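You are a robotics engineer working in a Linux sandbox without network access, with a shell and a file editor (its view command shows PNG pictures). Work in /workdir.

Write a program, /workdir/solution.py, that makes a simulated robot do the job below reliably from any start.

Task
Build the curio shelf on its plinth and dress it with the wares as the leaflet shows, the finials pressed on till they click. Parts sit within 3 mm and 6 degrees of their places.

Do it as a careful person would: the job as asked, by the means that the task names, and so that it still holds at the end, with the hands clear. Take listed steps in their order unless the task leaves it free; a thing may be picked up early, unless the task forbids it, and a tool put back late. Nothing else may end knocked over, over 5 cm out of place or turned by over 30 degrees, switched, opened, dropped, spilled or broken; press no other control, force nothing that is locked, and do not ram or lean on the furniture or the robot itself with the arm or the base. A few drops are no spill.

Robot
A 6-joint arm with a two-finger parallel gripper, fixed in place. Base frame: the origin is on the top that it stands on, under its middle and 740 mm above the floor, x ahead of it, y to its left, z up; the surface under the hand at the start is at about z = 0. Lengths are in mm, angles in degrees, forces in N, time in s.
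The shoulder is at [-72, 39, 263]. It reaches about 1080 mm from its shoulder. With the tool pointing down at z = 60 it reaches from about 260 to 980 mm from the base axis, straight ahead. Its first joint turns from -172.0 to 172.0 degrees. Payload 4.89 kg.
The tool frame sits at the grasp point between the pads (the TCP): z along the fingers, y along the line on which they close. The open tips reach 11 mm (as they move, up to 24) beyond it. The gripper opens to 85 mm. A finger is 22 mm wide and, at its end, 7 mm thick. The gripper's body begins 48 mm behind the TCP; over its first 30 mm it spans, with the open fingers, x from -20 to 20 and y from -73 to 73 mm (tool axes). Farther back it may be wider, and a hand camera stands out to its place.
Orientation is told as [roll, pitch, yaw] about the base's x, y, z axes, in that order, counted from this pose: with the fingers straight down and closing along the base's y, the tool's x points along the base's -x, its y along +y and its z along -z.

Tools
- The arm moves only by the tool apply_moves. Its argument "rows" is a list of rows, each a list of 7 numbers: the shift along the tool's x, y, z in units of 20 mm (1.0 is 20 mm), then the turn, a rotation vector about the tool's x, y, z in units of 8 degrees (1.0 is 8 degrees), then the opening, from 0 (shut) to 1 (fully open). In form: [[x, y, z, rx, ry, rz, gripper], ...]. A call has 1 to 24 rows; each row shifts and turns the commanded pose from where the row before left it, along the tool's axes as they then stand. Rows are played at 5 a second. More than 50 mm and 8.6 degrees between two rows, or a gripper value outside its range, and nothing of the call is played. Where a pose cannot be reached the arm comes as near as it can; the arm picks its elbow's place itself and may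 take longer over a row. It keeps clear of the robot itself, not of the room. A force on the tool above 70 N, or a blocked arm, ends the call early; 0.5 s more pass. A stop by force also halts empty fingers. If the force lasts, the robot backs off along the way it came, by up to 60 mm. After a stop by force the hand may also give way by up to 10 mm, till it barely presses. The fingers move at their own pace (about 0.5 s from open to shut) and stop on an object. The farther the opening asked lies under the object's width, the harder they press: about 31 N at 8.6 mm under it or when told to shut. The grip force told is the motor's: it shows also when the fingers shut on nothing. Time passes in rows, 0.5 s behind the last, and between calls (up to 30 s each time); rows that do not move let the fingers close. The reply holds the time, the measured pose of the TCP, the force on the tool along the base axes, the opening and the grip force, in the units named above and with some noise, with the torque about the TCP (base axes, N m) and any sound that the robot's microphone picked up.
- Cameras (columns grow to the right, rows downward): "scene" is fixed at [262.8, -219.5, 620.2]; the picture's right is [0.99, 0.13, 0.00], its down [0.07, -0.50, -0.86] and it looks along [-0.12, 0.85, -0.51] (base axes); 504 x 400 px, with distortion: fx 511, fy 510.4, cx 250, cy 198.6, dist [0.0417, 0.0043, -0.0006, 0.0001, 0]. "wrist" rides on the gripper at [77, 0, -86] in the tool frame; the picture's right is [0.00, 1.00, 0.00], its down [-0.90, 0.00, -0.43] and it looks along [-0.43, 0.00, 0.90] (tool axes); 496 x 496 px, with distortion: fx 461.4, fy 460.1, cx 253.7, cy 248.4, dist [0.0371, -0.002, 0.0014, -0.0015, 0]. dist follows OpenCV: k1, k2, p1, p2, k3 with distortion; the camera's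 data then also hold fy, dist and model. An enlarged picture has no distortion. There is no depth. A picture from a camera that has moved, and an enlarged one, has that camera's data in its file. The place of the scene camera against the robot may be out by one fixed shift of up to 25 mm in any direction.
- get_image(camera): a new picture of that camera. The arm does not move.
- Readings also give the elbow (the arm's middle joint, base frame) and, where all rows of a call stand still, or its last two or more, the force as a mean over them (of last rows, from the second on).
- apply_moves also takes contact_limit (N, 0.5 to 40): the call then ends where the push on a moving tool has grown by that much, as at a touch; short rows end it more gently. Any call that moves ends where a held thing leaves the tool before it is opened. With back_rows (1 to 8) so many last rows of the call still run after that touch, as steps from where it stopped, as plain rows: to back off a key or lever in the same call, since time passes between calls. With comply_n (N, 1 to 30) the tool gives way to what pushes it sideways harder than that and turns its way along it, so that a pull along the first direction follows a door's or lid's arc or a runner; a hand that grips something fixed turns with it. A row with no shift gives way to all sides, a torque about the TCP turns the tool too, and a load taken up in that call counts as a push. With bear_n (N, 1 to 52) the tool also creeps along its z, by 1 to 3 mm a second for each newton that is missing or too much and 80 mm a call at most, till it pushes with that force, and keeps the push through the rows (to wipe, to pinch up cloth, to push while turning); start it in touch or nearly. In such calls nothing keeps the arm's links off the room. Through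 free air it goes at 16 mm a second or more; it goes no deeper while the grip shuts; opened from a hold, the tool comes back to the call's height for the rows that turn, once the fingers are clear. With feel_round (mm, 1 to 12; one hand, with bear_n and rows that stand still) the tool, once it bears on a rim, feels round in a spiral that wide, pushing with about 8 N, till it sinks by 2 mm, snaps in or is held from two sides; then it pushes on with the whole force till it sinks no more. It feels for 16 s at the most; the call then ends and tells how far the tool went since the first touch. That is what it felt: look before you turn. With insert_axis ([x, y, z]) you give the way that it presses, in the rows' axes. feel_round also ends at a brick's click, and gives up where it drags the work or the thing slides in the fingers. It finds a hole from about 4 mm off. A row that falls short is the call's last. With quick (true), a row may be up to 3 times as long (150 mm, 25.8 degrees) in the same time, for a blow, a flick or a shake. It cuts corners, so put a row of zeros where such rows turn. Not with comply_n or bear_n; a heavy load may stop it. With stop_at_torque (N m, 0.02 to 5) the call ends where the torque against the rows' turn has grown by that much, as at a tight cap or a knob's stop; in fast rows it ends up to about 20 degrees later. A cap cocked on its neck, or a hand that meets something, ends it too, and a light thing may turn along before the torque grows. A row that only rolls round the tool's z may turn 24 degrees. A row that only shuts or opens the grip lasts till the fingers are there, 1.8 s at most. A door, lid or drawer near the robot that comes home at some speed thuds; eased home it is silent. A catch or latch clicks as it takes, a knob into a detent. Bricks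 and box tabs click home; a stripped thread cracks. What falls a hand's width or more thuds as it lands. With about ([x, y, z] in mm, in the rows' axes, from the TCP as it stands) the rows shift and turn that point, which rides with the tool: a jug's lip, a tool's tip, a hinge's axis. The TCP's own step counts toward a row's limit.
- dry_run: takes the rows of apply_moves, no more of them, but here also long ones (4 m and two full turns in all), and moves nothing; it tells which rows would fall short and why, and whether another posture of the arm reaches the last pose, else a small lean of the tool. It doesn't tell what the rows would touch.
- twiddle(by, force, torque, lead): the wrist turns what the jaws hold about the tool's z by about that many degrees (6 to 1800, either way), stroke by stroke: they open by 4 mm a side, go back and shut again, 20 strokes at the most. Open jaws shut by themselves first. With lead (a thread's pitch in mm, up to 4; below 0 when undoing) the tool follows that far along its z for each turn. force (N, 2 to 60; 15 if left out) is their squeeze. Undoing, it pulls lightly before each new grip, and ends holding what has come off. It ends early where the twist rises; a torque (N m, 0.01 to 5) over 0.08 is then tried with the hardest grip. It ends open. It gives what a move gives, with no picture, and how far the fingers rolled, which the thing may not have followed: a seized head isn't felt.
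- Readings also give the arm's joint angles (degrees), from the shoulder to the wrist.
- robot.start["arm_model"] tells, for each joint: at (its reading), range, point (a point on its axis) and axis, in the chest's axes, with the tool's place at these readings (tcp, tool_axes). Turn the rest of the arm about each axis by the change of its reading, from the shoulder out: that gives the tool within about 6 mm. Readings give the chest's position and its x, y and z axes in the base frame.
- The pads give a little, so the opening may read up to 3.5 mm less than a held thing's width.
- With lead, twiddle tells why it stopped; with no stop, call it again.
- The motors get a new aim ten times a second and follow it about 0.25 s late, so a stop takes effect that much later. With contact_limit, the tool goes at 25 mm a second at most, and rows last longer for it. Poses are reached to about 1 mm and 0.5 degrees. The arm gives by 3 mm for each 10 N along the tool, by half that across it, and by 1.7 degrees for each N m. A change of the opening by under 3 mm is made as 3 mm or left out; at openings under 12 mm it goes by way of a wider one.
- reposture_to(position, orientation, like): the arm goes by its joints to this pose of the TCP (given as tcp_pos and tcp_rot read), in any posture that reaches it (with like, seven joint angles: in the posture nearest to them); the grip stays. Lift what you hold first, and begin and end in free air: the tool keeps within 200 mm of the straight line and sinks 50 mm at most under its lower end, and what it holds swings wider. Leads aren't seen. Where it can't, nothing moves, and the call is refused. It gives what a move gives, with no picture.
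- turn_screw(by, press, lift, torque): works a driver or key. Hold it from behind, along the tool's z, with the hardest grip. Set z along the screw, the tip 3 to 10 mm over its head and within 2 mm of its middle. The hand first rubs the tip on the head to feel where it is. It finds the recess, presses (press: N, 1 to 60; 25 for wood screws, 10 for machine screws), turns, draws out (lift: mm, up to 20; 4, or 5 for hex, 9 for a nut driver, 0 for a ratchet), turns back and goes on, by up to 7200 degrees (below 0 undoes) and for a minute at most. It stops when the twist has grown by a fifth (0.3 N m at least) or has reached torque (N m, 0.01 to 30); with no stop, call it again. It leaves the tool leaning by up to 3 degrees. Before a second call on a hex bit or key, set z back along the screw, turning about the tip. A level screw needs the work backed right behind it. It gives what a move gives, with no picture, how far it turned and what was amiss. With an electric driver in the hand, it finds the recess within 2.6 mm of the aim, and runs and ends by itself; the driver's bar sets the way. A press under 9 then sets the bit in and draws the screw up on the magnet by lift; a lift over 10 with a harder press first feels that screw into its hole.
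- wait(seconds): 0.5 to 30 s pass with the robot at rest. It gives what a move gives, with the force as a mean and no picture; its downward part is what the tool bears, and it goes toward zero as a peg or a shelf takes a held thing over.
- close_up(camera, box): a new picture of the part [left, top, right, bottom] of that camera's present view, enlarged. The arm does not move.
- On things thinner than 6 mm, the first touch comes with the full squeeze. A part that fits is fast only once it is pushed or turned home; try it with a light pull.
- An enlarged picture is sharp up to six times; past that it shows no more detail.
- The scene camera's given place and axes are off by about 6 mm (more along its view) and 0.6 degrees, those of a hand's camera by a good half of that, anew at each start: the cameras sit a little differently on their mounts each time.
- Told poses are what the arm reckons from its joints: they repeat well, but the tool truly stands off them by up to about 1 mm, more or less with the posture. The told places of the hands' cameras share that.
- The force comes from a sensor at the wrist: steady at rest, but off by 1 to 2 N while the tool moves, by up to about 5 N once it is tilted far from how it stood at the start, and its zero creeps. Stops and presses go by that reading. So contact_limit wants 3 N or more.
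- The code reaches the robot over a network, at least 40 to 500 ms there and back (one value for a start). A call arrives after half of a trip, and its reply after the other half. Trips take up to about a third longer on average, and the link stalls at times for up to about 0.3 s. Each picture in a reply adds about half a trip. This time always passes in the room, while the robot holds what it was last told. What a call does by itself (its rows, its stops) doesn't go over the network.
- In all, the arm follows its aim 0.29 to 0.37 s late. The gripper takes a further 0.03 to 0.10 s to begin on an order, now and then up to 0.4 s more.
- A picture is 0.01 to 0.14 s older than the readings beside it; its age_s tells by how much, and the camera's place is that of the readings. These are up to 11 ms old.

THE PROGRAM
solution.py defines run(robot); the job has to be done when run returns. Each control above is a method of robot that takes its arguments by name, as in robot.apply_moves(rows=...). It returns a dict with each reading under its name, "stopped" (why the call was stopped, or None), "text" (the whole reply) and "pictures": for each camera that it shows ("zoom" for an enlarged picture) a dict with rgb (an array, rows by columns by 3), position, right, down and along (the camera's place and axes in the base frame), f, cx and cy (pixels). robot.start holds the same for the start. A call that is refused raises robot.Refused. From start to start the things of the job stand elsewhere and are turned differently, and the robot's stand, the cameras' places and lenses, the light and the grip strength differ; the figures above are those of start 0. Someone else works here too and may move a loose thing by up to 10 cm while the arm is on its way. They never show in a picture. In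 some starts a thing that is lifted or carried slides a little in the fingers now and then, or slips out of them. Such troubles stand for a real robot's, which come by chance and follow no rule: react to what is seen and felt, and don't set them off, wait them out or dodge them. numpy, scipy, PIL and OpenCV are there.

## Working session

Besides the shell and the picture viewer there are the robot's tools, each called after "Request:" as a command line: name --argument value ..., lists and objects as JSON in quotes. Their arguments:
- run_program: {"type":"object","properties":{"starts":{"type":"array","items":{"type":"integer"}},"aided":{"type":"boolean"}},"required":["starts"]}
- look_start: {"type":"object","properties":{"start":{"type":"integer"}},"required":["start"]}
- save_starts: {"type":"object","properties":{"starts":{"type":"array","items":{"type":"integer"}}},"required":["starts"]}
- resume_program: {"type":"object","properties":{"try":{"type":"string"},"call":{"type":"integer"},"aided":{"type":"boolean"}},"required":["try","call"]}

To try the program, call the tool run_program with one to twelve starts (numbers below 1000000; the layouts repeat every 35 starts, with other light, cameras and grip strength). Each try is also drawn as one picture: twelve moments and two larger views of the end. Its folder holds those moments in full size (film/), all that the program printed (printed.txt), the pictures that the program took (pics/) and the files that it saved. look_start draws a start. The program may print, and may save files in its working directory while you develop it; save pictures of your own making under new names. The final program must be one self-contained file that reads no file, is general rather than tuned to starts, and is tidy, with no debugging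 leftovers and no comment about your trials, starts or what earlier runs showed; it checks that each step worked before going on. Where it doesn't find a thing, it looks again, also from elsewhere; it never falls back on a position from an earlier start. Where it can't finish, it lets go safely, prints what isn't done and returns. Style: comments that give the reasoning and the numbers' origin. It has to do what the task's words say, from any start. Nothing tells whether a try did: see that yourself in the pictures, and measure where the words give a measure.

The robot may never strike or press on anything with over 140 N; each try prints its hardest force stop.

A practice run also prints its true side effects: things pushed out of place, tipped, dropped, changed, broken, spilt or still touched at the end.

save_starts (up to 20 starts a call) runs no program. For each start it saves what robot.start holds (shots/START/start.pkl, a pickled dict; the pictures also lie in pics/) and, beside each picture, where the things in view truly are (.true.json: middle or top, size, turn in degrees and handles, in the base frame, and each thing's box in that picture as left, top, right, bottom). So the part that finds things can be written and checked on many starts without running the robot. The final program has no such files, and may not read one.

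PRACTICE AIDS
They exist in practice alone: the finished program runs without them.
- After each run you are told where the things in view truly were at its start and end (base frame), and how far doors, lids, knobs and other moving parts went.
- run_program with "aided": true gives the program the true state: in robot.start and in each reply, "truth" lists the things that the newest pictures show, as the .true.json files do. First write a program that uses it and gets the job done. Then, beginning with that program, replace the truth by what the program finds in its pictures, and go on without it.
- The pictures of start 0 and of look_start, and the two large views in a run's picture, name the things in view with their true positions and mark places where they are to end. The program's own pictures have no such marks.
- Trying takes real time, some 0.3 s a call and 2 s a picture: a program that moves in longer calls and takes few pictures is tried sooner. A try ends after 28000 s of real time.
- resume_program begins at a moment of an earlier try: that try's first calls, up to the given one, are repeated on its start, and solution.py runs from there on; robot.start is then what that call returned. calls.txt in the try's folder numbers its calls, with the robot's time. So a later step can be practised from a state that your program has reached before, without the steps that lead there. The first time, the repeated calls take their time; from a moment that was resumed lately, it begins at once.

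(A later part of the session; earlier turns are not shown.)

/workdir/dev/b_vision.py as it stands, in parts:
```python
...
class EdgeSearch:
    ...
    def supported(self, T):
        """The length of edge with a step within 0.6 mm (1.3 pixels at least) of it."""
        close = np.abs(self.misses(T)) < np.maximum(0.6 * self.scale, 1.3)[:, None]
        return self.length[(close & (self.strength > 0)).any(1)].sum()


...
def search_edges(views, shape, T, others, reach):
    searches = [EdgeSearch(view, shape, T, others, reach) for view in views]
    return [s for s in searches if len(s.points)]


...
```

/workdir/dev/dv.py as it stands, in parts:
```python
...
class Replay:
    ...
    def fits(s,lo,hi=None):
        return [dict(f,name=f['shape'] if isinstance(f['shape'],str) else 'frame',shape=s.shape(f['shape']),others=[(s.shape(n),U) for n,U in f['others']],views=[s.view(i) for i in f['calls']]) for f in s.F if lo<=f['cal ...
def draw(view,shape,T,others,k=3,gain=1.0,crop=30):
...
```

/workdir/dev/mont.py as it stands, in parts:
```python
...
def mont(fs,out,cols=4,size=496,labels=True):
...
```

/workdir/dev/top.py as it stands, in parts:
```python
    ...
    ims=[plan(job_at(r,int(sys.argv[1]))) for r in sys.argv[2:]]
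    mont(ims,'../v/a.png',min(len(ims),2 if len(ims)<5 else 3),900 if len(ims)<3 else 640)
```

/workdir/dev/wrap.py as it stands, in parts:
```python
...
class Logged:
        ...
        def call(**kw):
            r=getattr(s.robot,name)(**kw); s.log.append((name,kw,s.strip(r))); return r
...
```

View /workdir/v/a.png

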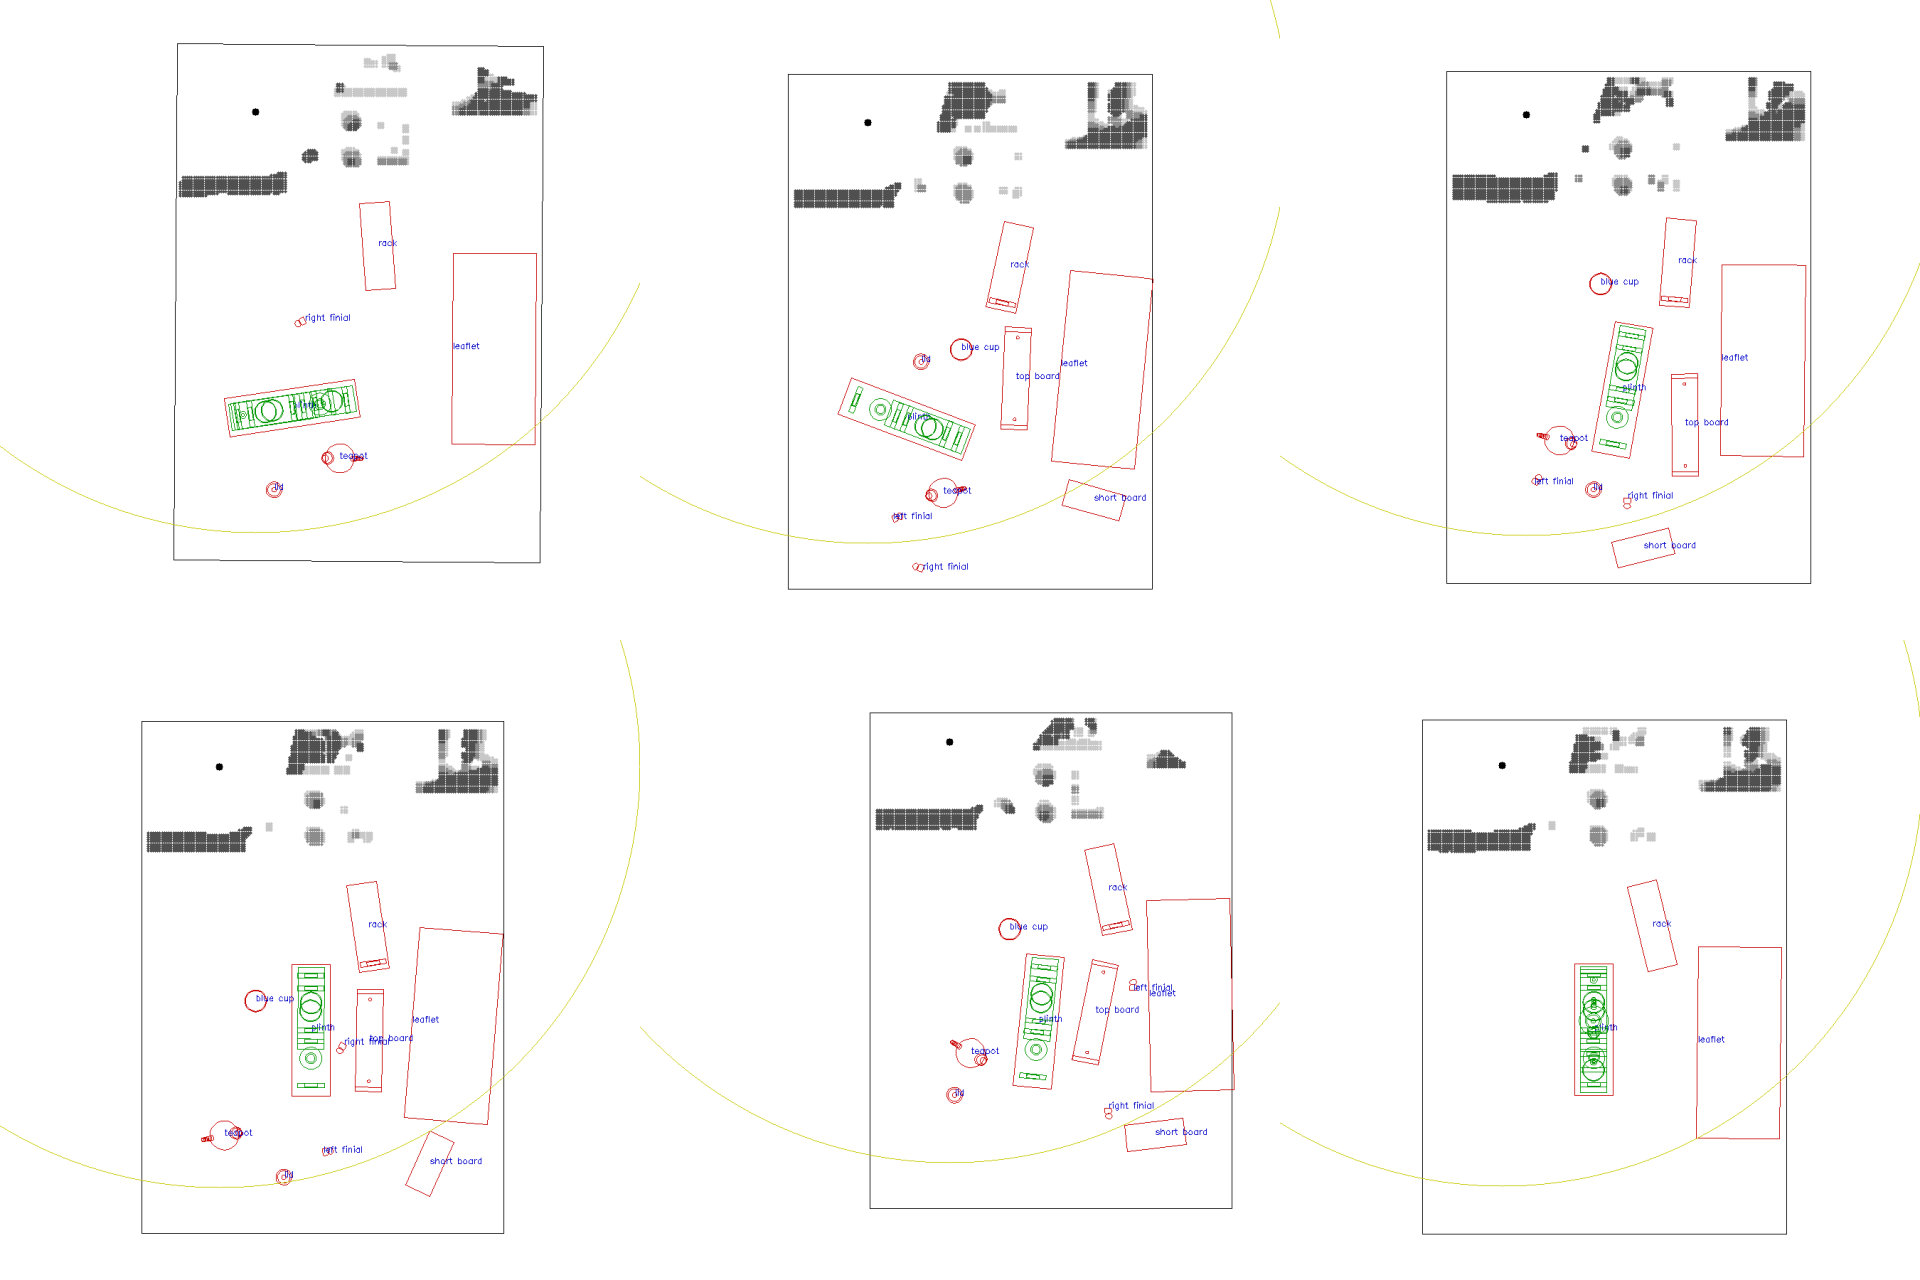

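```bash
cd /workdir/dev; cat > ov3.py <<'E'
"""ov3.py SHAPE run call... : the picked fit (last with best support) of SHAPE in these calls, cropped"""
from dv import *
ims=[]; name=sys.argv[1]
for a in sys.argv[2:]:
    if '_' in a: R=Replay(a); continue
    fs=[f for f in R.fits(int(a)) if f['name']==name]
    def sup(f):
        s=search_edges(f['views'],f['shape'],f['T'],f['others'],1.0); return sum(x.supported(f['T']) for x in s)/max(1,sum(x.length.sum() for x in s))
    f=max(fs,key=sup); im=draw(f['views'][0],f['shape'],f['T'],f['others'],3,1.3,25); im=cv2.resize(im,(480,480)); cv2.putText(im,'%s %s %.2f'%(R.d[-7:],a,sup(f)),(3,20),0,.6,(0,255,255),2); ims.append(im)
mont(ims,'../v/a.png',min(4,len(ims)),480)
E
grep -A14 "== vase" ../runs/032_start{10,12}/trace.txt | grep held | cut -c1-120; python3 ov3.py VASE 032_start9 220 223 227 229 240 032_start10 $(grep -A14 "== vase" ../runs/032_start10/trace.txt | grep held | sed 's/\[\([0-9]*\)\].*/\1/')
```

```text
../runs/032_start10/trace.txt-[225]  held [ 0.56 -0.2   0.23  0.04 -0.28 -0.01] 0.62 0.93100077 139.74
../runs/032_start10/trace.txt-[228]  held [-0.09 -0.11  0.17 -0.01  0.03 -0.  ] 0.71 0.94351214 139.51
../runs/032_start10/trace.txt-[230]  held [-0.15 -0.04  0.08  0.02  0.06 -0.  ] 0.82 0.90870357 139.50
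../runs/032_start12/trace.txt-[211]  held [-0.48  0.1  -0.12 -0.03 -0.19 -0.  ] 0.64 0.94828534 140.78
../runs/032_start12/trace.txt-[214]  held [-0.33 -0.2   0.14 -0.23  0.11 -0.  ] 0.61 0.9409036 140.54
../runs/032_start12/trace.txt-[216]  held [ 0.05  0.2   0.03  0.08 -0.05 -0.  ] 0.75 0.9322491 140.50
```

View /workdir/v/a.png

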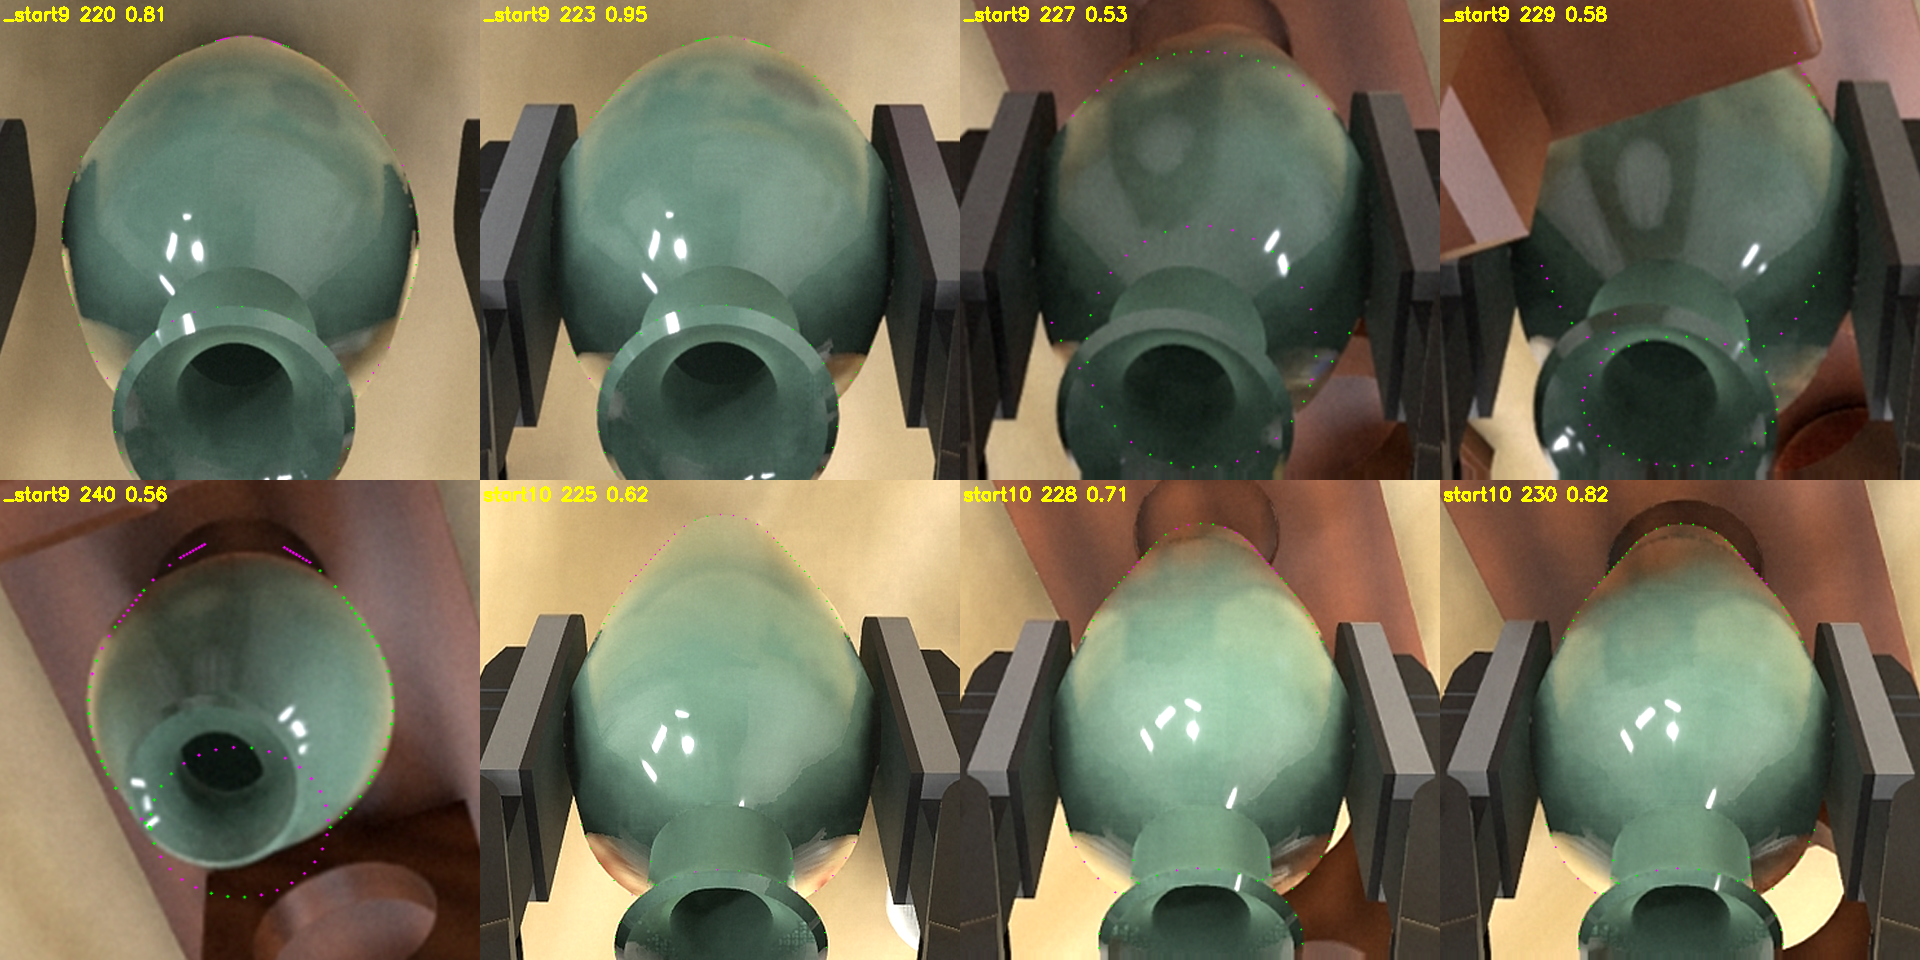

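```bash
cd /workdir/dev; wc -l *.py | tail -60; cat a_shapes.py
```

```text
    14 e3.py
   506 e_job.py
     4 ed.py
    10 last.py
    88 lib0.py
    10 m1.py
    15 m2.py
     9 m3.py
    27 m4.py
    14 mont.py
    14 moved.py
     9 ov.py
    19 ov2.py
    10 ov3.py
     7 refit.py
     4 resume.py
    54 shapefit.py
    17 slides.py
    14 t1.py
    32 t10.py
     9 t11.py
    18 t12.py
     4 t13.py
    26 t14.py
    12 t15.py
    23 t16.py
     6 t2.py
     6 t20.py
    22 t21.py
    24 t22.py
    11 t23.py
    14 t24.py
    22 t25.py
     4 t26.py
    13 t27.py
    27 t28.py
    18 t29.py
    15 t3.py
    14 t30.py
    21 t31.py
     8 t32.py
    11 t33.py
     9 t34.py
    12 t35.py
    14 t4.py
    10 t5.py
    14 t6.py
     8 t7.py
    17 t8.py
    18 t9.py
    23 top.py
    34 util.py
    60 wrap.py
    15 x1.py
    20 x2.py
    16 x3.py
    16 x4.py
    17 x5.py
    11 x6.py
  3020 total
"""Builds the curio shelf on its plinth and dresses it, in the order of the leaflet.

The hand camera finds every part by fitting a model of its edges to pictures: on the table, in
the fingers and in its place. Lengths are in mm, angles in degrees, forces in N.
"""
import contextlib
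import functools
import itertools
from collections import namedtuple

import cv2
import numpy as np
from numpy.linalg import inv as inverse
from scipy.linalg import eigh
from scipy.ndimage import distance_transform_edt
from scipy.spatial import ConvexHull
from scipy.spatial.distance import cdist
from scipy.spatial.transform import Rotation

# ------------------------------------------------------------------------------------------------
# Poses (4 x 4 matrices)
# ------------------------------------------------------------------------------------------------

X, Y, Z = np.eye(3)


def unit(v):
    return v / np.maximum(np.linalg.norm(v, axis=-1, keepdims=True), 1e-9)


def pose(position=(0, 0, 0), axes=np.eye(3)):
    T = np.eye(4)
    T[:3, :3], T[:3, 3] = axes, position
    return T


def shift(x, y, z):
    return pose((x, y, z))


def turn(axis, degrees=1.0):
    """A turn about the origin by the rotation vector axis * degrees."""
    return pose(axes=cv2.Rodrigues(np.radians(np.asarray(axis, float) * degrees))[0])


def carry(T, points):
    return np.asarray(points, float) @ T[:3, :3].T + T[:3, 3]


def turn_vector(T):
    return Rotation.from_matrix(T[:3, :3]).as_rotvec(degrees=True)


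def nudged(T, change):
    """T shifted by change[:3] and turned by change[3:], both along its own axes."""
    return T @ shift(*change[:3]) @ turn(change[3:])


def difference(A, B):
    """The change with which nudged(A, change) is B."""
    D = inverse(A) @ B
    return np.r_[D[:3, 3], turn_vector(D)]


def heading(v):
    return np.degrees(np.arctan2(v[1], v[0]))


def flat(T, z=0.0):
    """T set level, at height z."""
    return shift(T[0, 3], T[1, 3], z) @ turn(Z, heading(T[:3, 0]))


def angle_between(u, v):
    return np.degrees(np.arccos(np.clip(unit(u) @ unit(v), -1, 1)))


def apart(A, B):
    return np.linalg.norm(A[:3, 3] - B[:3, 3])


# ------------------------------------------------------------------------------------------------
# Shapes of the parts (sizes measured in close pictures of the kit)
# ------------------------------------------------------------------------------------------------

SMOOTH, CREASE, RIM = 0, 1, 2       # an edge shows only in outline / always / as the rim of a hole


def block(xs, ys, zs):
    return np.array(list(itertools.product(xs, ys, zs)), float)


def ring(radius, z, count=32):
    a = np.arange(count) * 2 * np.pi / count
    return np.column_stack([radius * np.cos(a), radius * np.sin(a), np.full(count, float(z))])


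def turned(*profile):
    """A convex solid of revolution about z, from (radius, z) pairs."""
    return np.vstack([ring(r, z) for r, z in profile])


def tube(*stations):
    """A chain of convex pieces along (x, z, radius) stations in the plane y = 0."""
    S = np.array(stations, float)
    along = unit(np.gradient(S[:, :2], axis=0))
    rings = [np.array([x, 0, z]) + ring(r, 0, 12)[:, :2] @ np.array([[-dz, 0, dx], [0, 1, 0]])
             for (x, z, r), (dx, dz) in zip(S, along)]
    return [np.vstack(pair) for pair in zip(rings, rings[1:])]


def surface_points(solid, spacing):
    """Points all over a convex solid's faces, about spacing mm apart."""
    points = [solid]
    for a, b, c in solid[ConvexHull(solid).simplices]:
        count = int(max(map(np.linalg.norm, (b - a, c - a, c - b))) * 1.5 / spacing) + 2
        s, t = np.mgrid[0:1:count * 1j, 0:1:count * 1j].reshape(2, -1, 1)
        points.append((a + s * (b - a) + t * (c - a))[(s + t)[:, 0] < 1.001])
    points = np.vstack(points)
    return points[np.unique((points / spacing).round(), axis=0, return_index=True)[1]]


class Shape:
    """A union of convex solids, with the rims of its holes given as (polygon, face normal).

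    It keeps points along all edges, about 3 mm apart, which are what is fitted to pictures.
    """

    def __init__(self, colour, solids, rims=()):
        self.colour, self.solids, self.rims = colour, solids, list(rims)
        self.round = all(np.allclose(s.mean(0)[:2], 0) and len(s) % 32 == 0 for s in solids)
        hulls = [ConvexHull(s) for s in solids]
        self.planes = [np.unique(h.equations.round(5), axis=0) for h in hulls]
        self.corners = np.vstack(solids)
        self.low, self.high = self.corners.min(0), self.corners.max(0)
        self.middle = (self.low + self.high) / 2
        self.radius = np.linalg.norm(self.corners - self.middle, axis=1).max()

        rows = []
        for index, hull in enumerate(hulls):
            own = np.vstack([self._edge_points(*edge) for edge in self._hull_edges(hull)])
            others = self.planes[:index] + self.planes[index + 1:]
            rows.append(own[self.depth(own[:, :3], others) < -0.05])    # seams are no edges
        for polygon, normal in self.rims:
            for a, b in zip(polygon, np.roll(polygon, -1, axis=0)):
                away = unit((a + b) / 2 - polygon.mean(0))
                rows.append(self._edge_points(a, b, normal, normal, away, RIM))
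        rows = np.vstack(rows)
        self.point, self.step, self.face1, self.face2, self.inward = np.split(rows[:, :15], 5, 1)
        self.kind = rows[:, 15].astype(int)

        # Points well inside, for colour checks.
        inside = np.random.default_rng(0).uniform(self.low, self.high, (4000, 3))
        self.core = inside[self.depth(inside) > 1.5][:150]

    def skin(self):
        return np.vstack([surface_points(solid, 8) for solid in self.solids])

    @staticmethod
    def _hull_edges(hull):
        for i, (corners, neighbours) in enumerate(zip(hull.simplices, hull.neighbors)):
            for opposite, j in enumerate(neighbours):
                n1, n2 = hull.equations[i, :3], hull.equations[j, :3]
                if i < j and n1 @ n2 < 0.9999:
                    a, b = hull.points[np.delete(corners, opposite)]
                    # Faces under 55 degrees apart (chamfers) are shaded too much alike to show.
                    yield a, b, n1, n2, -unit(n1 + n2), CREASE if n1 @ n2 < 0.57 else SMOOTH

    @staticmethod
    def _edge_points(a, b, face1, face2, inward, kind):
        count = max(1, round(np.linalg.norm(b - a) / 3))
        points = a + (np.arange(count)[:, None] + 0.5) / count * (b - a)
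        rest = np.r_[(b - a) / count, face1, face2, inward, kind]
        return np.column_stack([points, np.tile(rest, (count, 1))])

    def depth(self, points, planes=None):
        """How far points lie inside the shape; negative outside."""
        depth = np.full(len(points), -np.inf)
        for p in self.planes if planes is None else planes:
            depth = np.maximum(depth, -(points @ p[:, :3].T + p[:, 3]).max(1))
        return depth

    def hides(self, points, eye, grow):
        """Which points the shape, grown by so many mm, hides from the eye."""
        hidden = np.zeros(len(points), bool)
        rays = eye - points
        t = np.clip(((self.middle - points) * rays).sum(1) / (rays ** 2).sum(1), 0, 1)
        near = np.linalg.norm(points + t[:, None] * rays - self.middle, axis=1) < self.radius + 5
        if near.any():
            for p in self.planes:
                height = points[near] @ p[:, :3].T + p[:, 3] - grow
                rate = rays[near] @ p[:, :3].T
                t = -height / np.where(np.abs(rate) < 1e-9, 1e-9, rate)
                enters = np.where(rate < -1e-9, t, 0).max(1)
                leaves = np.where(rate >= -1e-9, t, 1).min(1)
                hidden[near] |= np.maximum(enters, 0) < np.minimum(leaves, 1)
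        return hidden


def joined(pieces):
    """One wooden shape from (shape, pose) pairs."""
    return Shape("wood", [carry(T, solid) for shape, T in pieces for solid in shape.solids],
                 [(carry(T, rim), T[:3, :3] @ normal)
                  for shape, T in pieces for rim, normal in shape.rims])


def slot(x, z, normal=Z):
    """The rim of an 8.8 x 28.8 mm slot: 0.4 mm of play round a tenon."""
    corners = [(-4.4, -14.4), (4.4, -14.4), (4.4, 14.4), (-4.4, 14.4)]
    return np.array([(x + dx, y, z) for dx, y in corners]), normal


def recess(x, z, radius):
    return ring(radius, z) + x * X, Z


def upright(height, windows, radius):
    """Origin in the middle of the lower shoulder; a chamfered 9 mm tenon at either end."""
    def tenon(shoulder, way):
        return np.vstack([block((-4, 4), (-14, 14), (shoulder, shoulder + 7.5 * way)),
                          block((-2.5, 2.5), (-12.5, 12.5), (shoulder + 9 * way,))])
    rims = [(ring(radius, 0)[:, [2, 0, 1]] + (5 * side, 0, z), side * X)
            for z in windows for side in (-1, 1)]
    body = block((-5, 5), (-29, 29), (0, height))
    return Shape("wood", [body, tenon(0, -1), tenon(height, 1)], rims)


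def board(length, slots, recess_x, recess_radius=17, extras=()):
    """Origin in the middle of the underside."""
    rims = [slot(x, 10) for x in slots] + [slot(x, 0, -Z) for x in slots]
    body = block((-length / 2, length / 2), (-29, 29), (0, 10))
    return Shape("wood", [body, *extras], rims + [recess(recess_x, 10, recess_radius)])


def cup(colour):
    bowl = turned((13, 0), (17.5, 4), (20.5, 9), (22, 15), (22.4, 24))
    lip = turned((22.4, 23.5), (24, 25.8), (23.6, 27.3), (22.5, 28))
    return Shape(colour, [bowl, lip], [(ring(20.8, 28), Z)])


PIN_X = 90              # the top board's pins for the finials
PIN_HEIGHT = 8
RECESS_DEPTH = 2.5
LID_SEAT = 40.5           # the lid's foot above the teapot's
PLINTH = Shape("wood", [block((-145, 145), (-42, 42), (1.3, 22))],
               [slot(x, 22) for x in (-120, 0, 120)] + [recess(x, 22, 17) for x in (-60, 62)])
NAME_PLATE = block(np.arange(-18, 19, 4), (-42,), (8, 11, 14))      # on the front, at -y
SHORT, MEDIUM = upright(40, [20], 12), upright(60, [30], 18.5)
TALL, TALLEST = upright(90, [25, 65], 16), upright(110, [30.7, 79.3], 16.2)
LONG_BOARD = board(180, (-72, -44, 48, 72), 4)
SHORT_BOARD = board(130, (-49, -21, 47), 15)
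TOP_BOARD = board(224, (-72, 72), 0, 22.5, [solid * (side, 1, 1) for side in (-1, 1) for solid in (
    np.vstack([block((102.5, 112), (-29, 29), (10,)), block((109, 112), (-29, 29), (18,))]),
    turned((3, 10), (3, 9 + PIN_HEIGHT), (2, 10 + PIN_HEIGHT)) + PIN_X * X)])
RED_CUP, WHITE_CUP, BLUE_CUP = cup("red"), cup("white"), cup("blue")
VASE = Shape("celadon", [
    turned((13.2, 0), (20.2, 25), (24, 48.4), (21.6, 56), (18.2, 63), (9.3, 68)),
    turned((8.7, 66), (8.7, 76.5)), turned((8.7, 76.5), (11.8, 81))])
TEAPOT = Shape("wood", [
    turned((19.8, 0), (26.3, 6), (30.7, 15), (31.9, 23), (30.7, 32), (27, 41), (21.6, 46.5)),
    *tube((-26.6, 38.7, 5.5), (-36, 43, 4.8), (-43.7, 41.3, 4.3), (-47.7, 33.6, 4),
          (-46.6, 24.2, 3.9), (-40.6, 16.5, 4), (-30.2, 13.1, 5.2)),
    *tube((26.4, 26.8, 13.7), (27.9, 33.3, 11.5), (31.7, 41.4, 7), (35.6, 47.5, 3.6))],
    [(ring(15, 46.5), Z), (ring(17.7, 48.6), Z)])
LID = Shape("wood", [
    turned((13.6, 0), (13.6, 6)), turned((16.7, 6), (17.2, 7.5), (16.7, 9.2), (10, 12), (3, 14)),
    turned((2.7, 14), (4.4, 18), (4.9, 21), (4.2, 25), (1.5, 27))])
FINIAL = Shape("brass", [
    turned((7.5, 0), (7.5, 9), (4.8, 11.7)),
    turned((4.8, 11.7), (7.3, 15.8), (7.5, 18), (4.1, 22), (1, 23))],
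    [(ring(3.2, 0), -Z)])
LEAFLET = Shape("print", [np.vstack([block((-210, 210), (0, 183), (0,)),      # it leans back
                                     block((-210, 210), (143,), (270,))])])
LEAFLET_FOOT = Shape("print", [block((-210, 210), (0, 40), (0, 4))])

# The rack holds the uprights 32 mm apart, in this order, with their shoulders 18 mm up.
RACK_ORDER = (TALLEST, TALL, MEDIUM, SHORT, MEDIUM, SHORT)
RACK_PLACES = [shift(32 * i - 80, 0, 18) for i in range(6)]
RACK = Shape("wood", [block((-96, 96), (-33, 33), (0, 18))])
FULL_RACK = joined(list(zip(RACK_ORDER, RACK_PLACES)))



BOARDS = (LONG_BOARD, SHORT_BOARD, TOP_BOARD)
UPRIGHTS = (SHORT, MEDIUM, TALL, TALLEST)
CUPS = (RED_CUP, WHITE_CUP, BLUE_CUP)


def resting(shape, axis, degrees):
    """The pose of a shape that is tipped over so far and lies on the table, its middle at the origin."""
    T = turn(axis, degrees) @ shift(*-shape.middle)
    return shift(0, 0, -carry(T, shape.corners)[:, 2].min()) @ T


def rests(shape):
    """The ways a part can lie on the table, the usual one first."""
    if shape in UPRIGHTS:
        return [resting(shape, Y, 90)]
    if shape is FINIAL:
        return [resting(shape, Y, 90), np.eye(4)]
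    return [np.eye(4)]


def is_upright(T):
    return T[2, 2] > 0.95


def is_spun(shape, T):
    """Whether the shape at pose T looks the same however it is turned about the vertical."""
    return shape.round and abs(T[2, 2]) > 0.95


def like_poses(shape, T):
    """The poses in which the shape looks just as it does at T."""
    step = 20 if shape.round else 180 if shape in UPRIGHTS or shape is TOP_BOARD else 360
    return [T @ turn(Z, yaw) for yaw in range(0, 360, step)]


def nearest_like(shape, T, near):
    """Of the poses in which the shape looks as it does at T, the one turned least from near."""
    if shape.round:
        axis = unit(np.cross(near[:3, 2], T[:3, 2]))
        return pose(T[:3, 3], (turn(axis, angle_between(near[:3, 2], T[:3, 2])) @ near)[:3, :3])
    return min(like_poses(shape, T), key=lambda U: np.linalg.norm(difference(near, U)[3:]))
```

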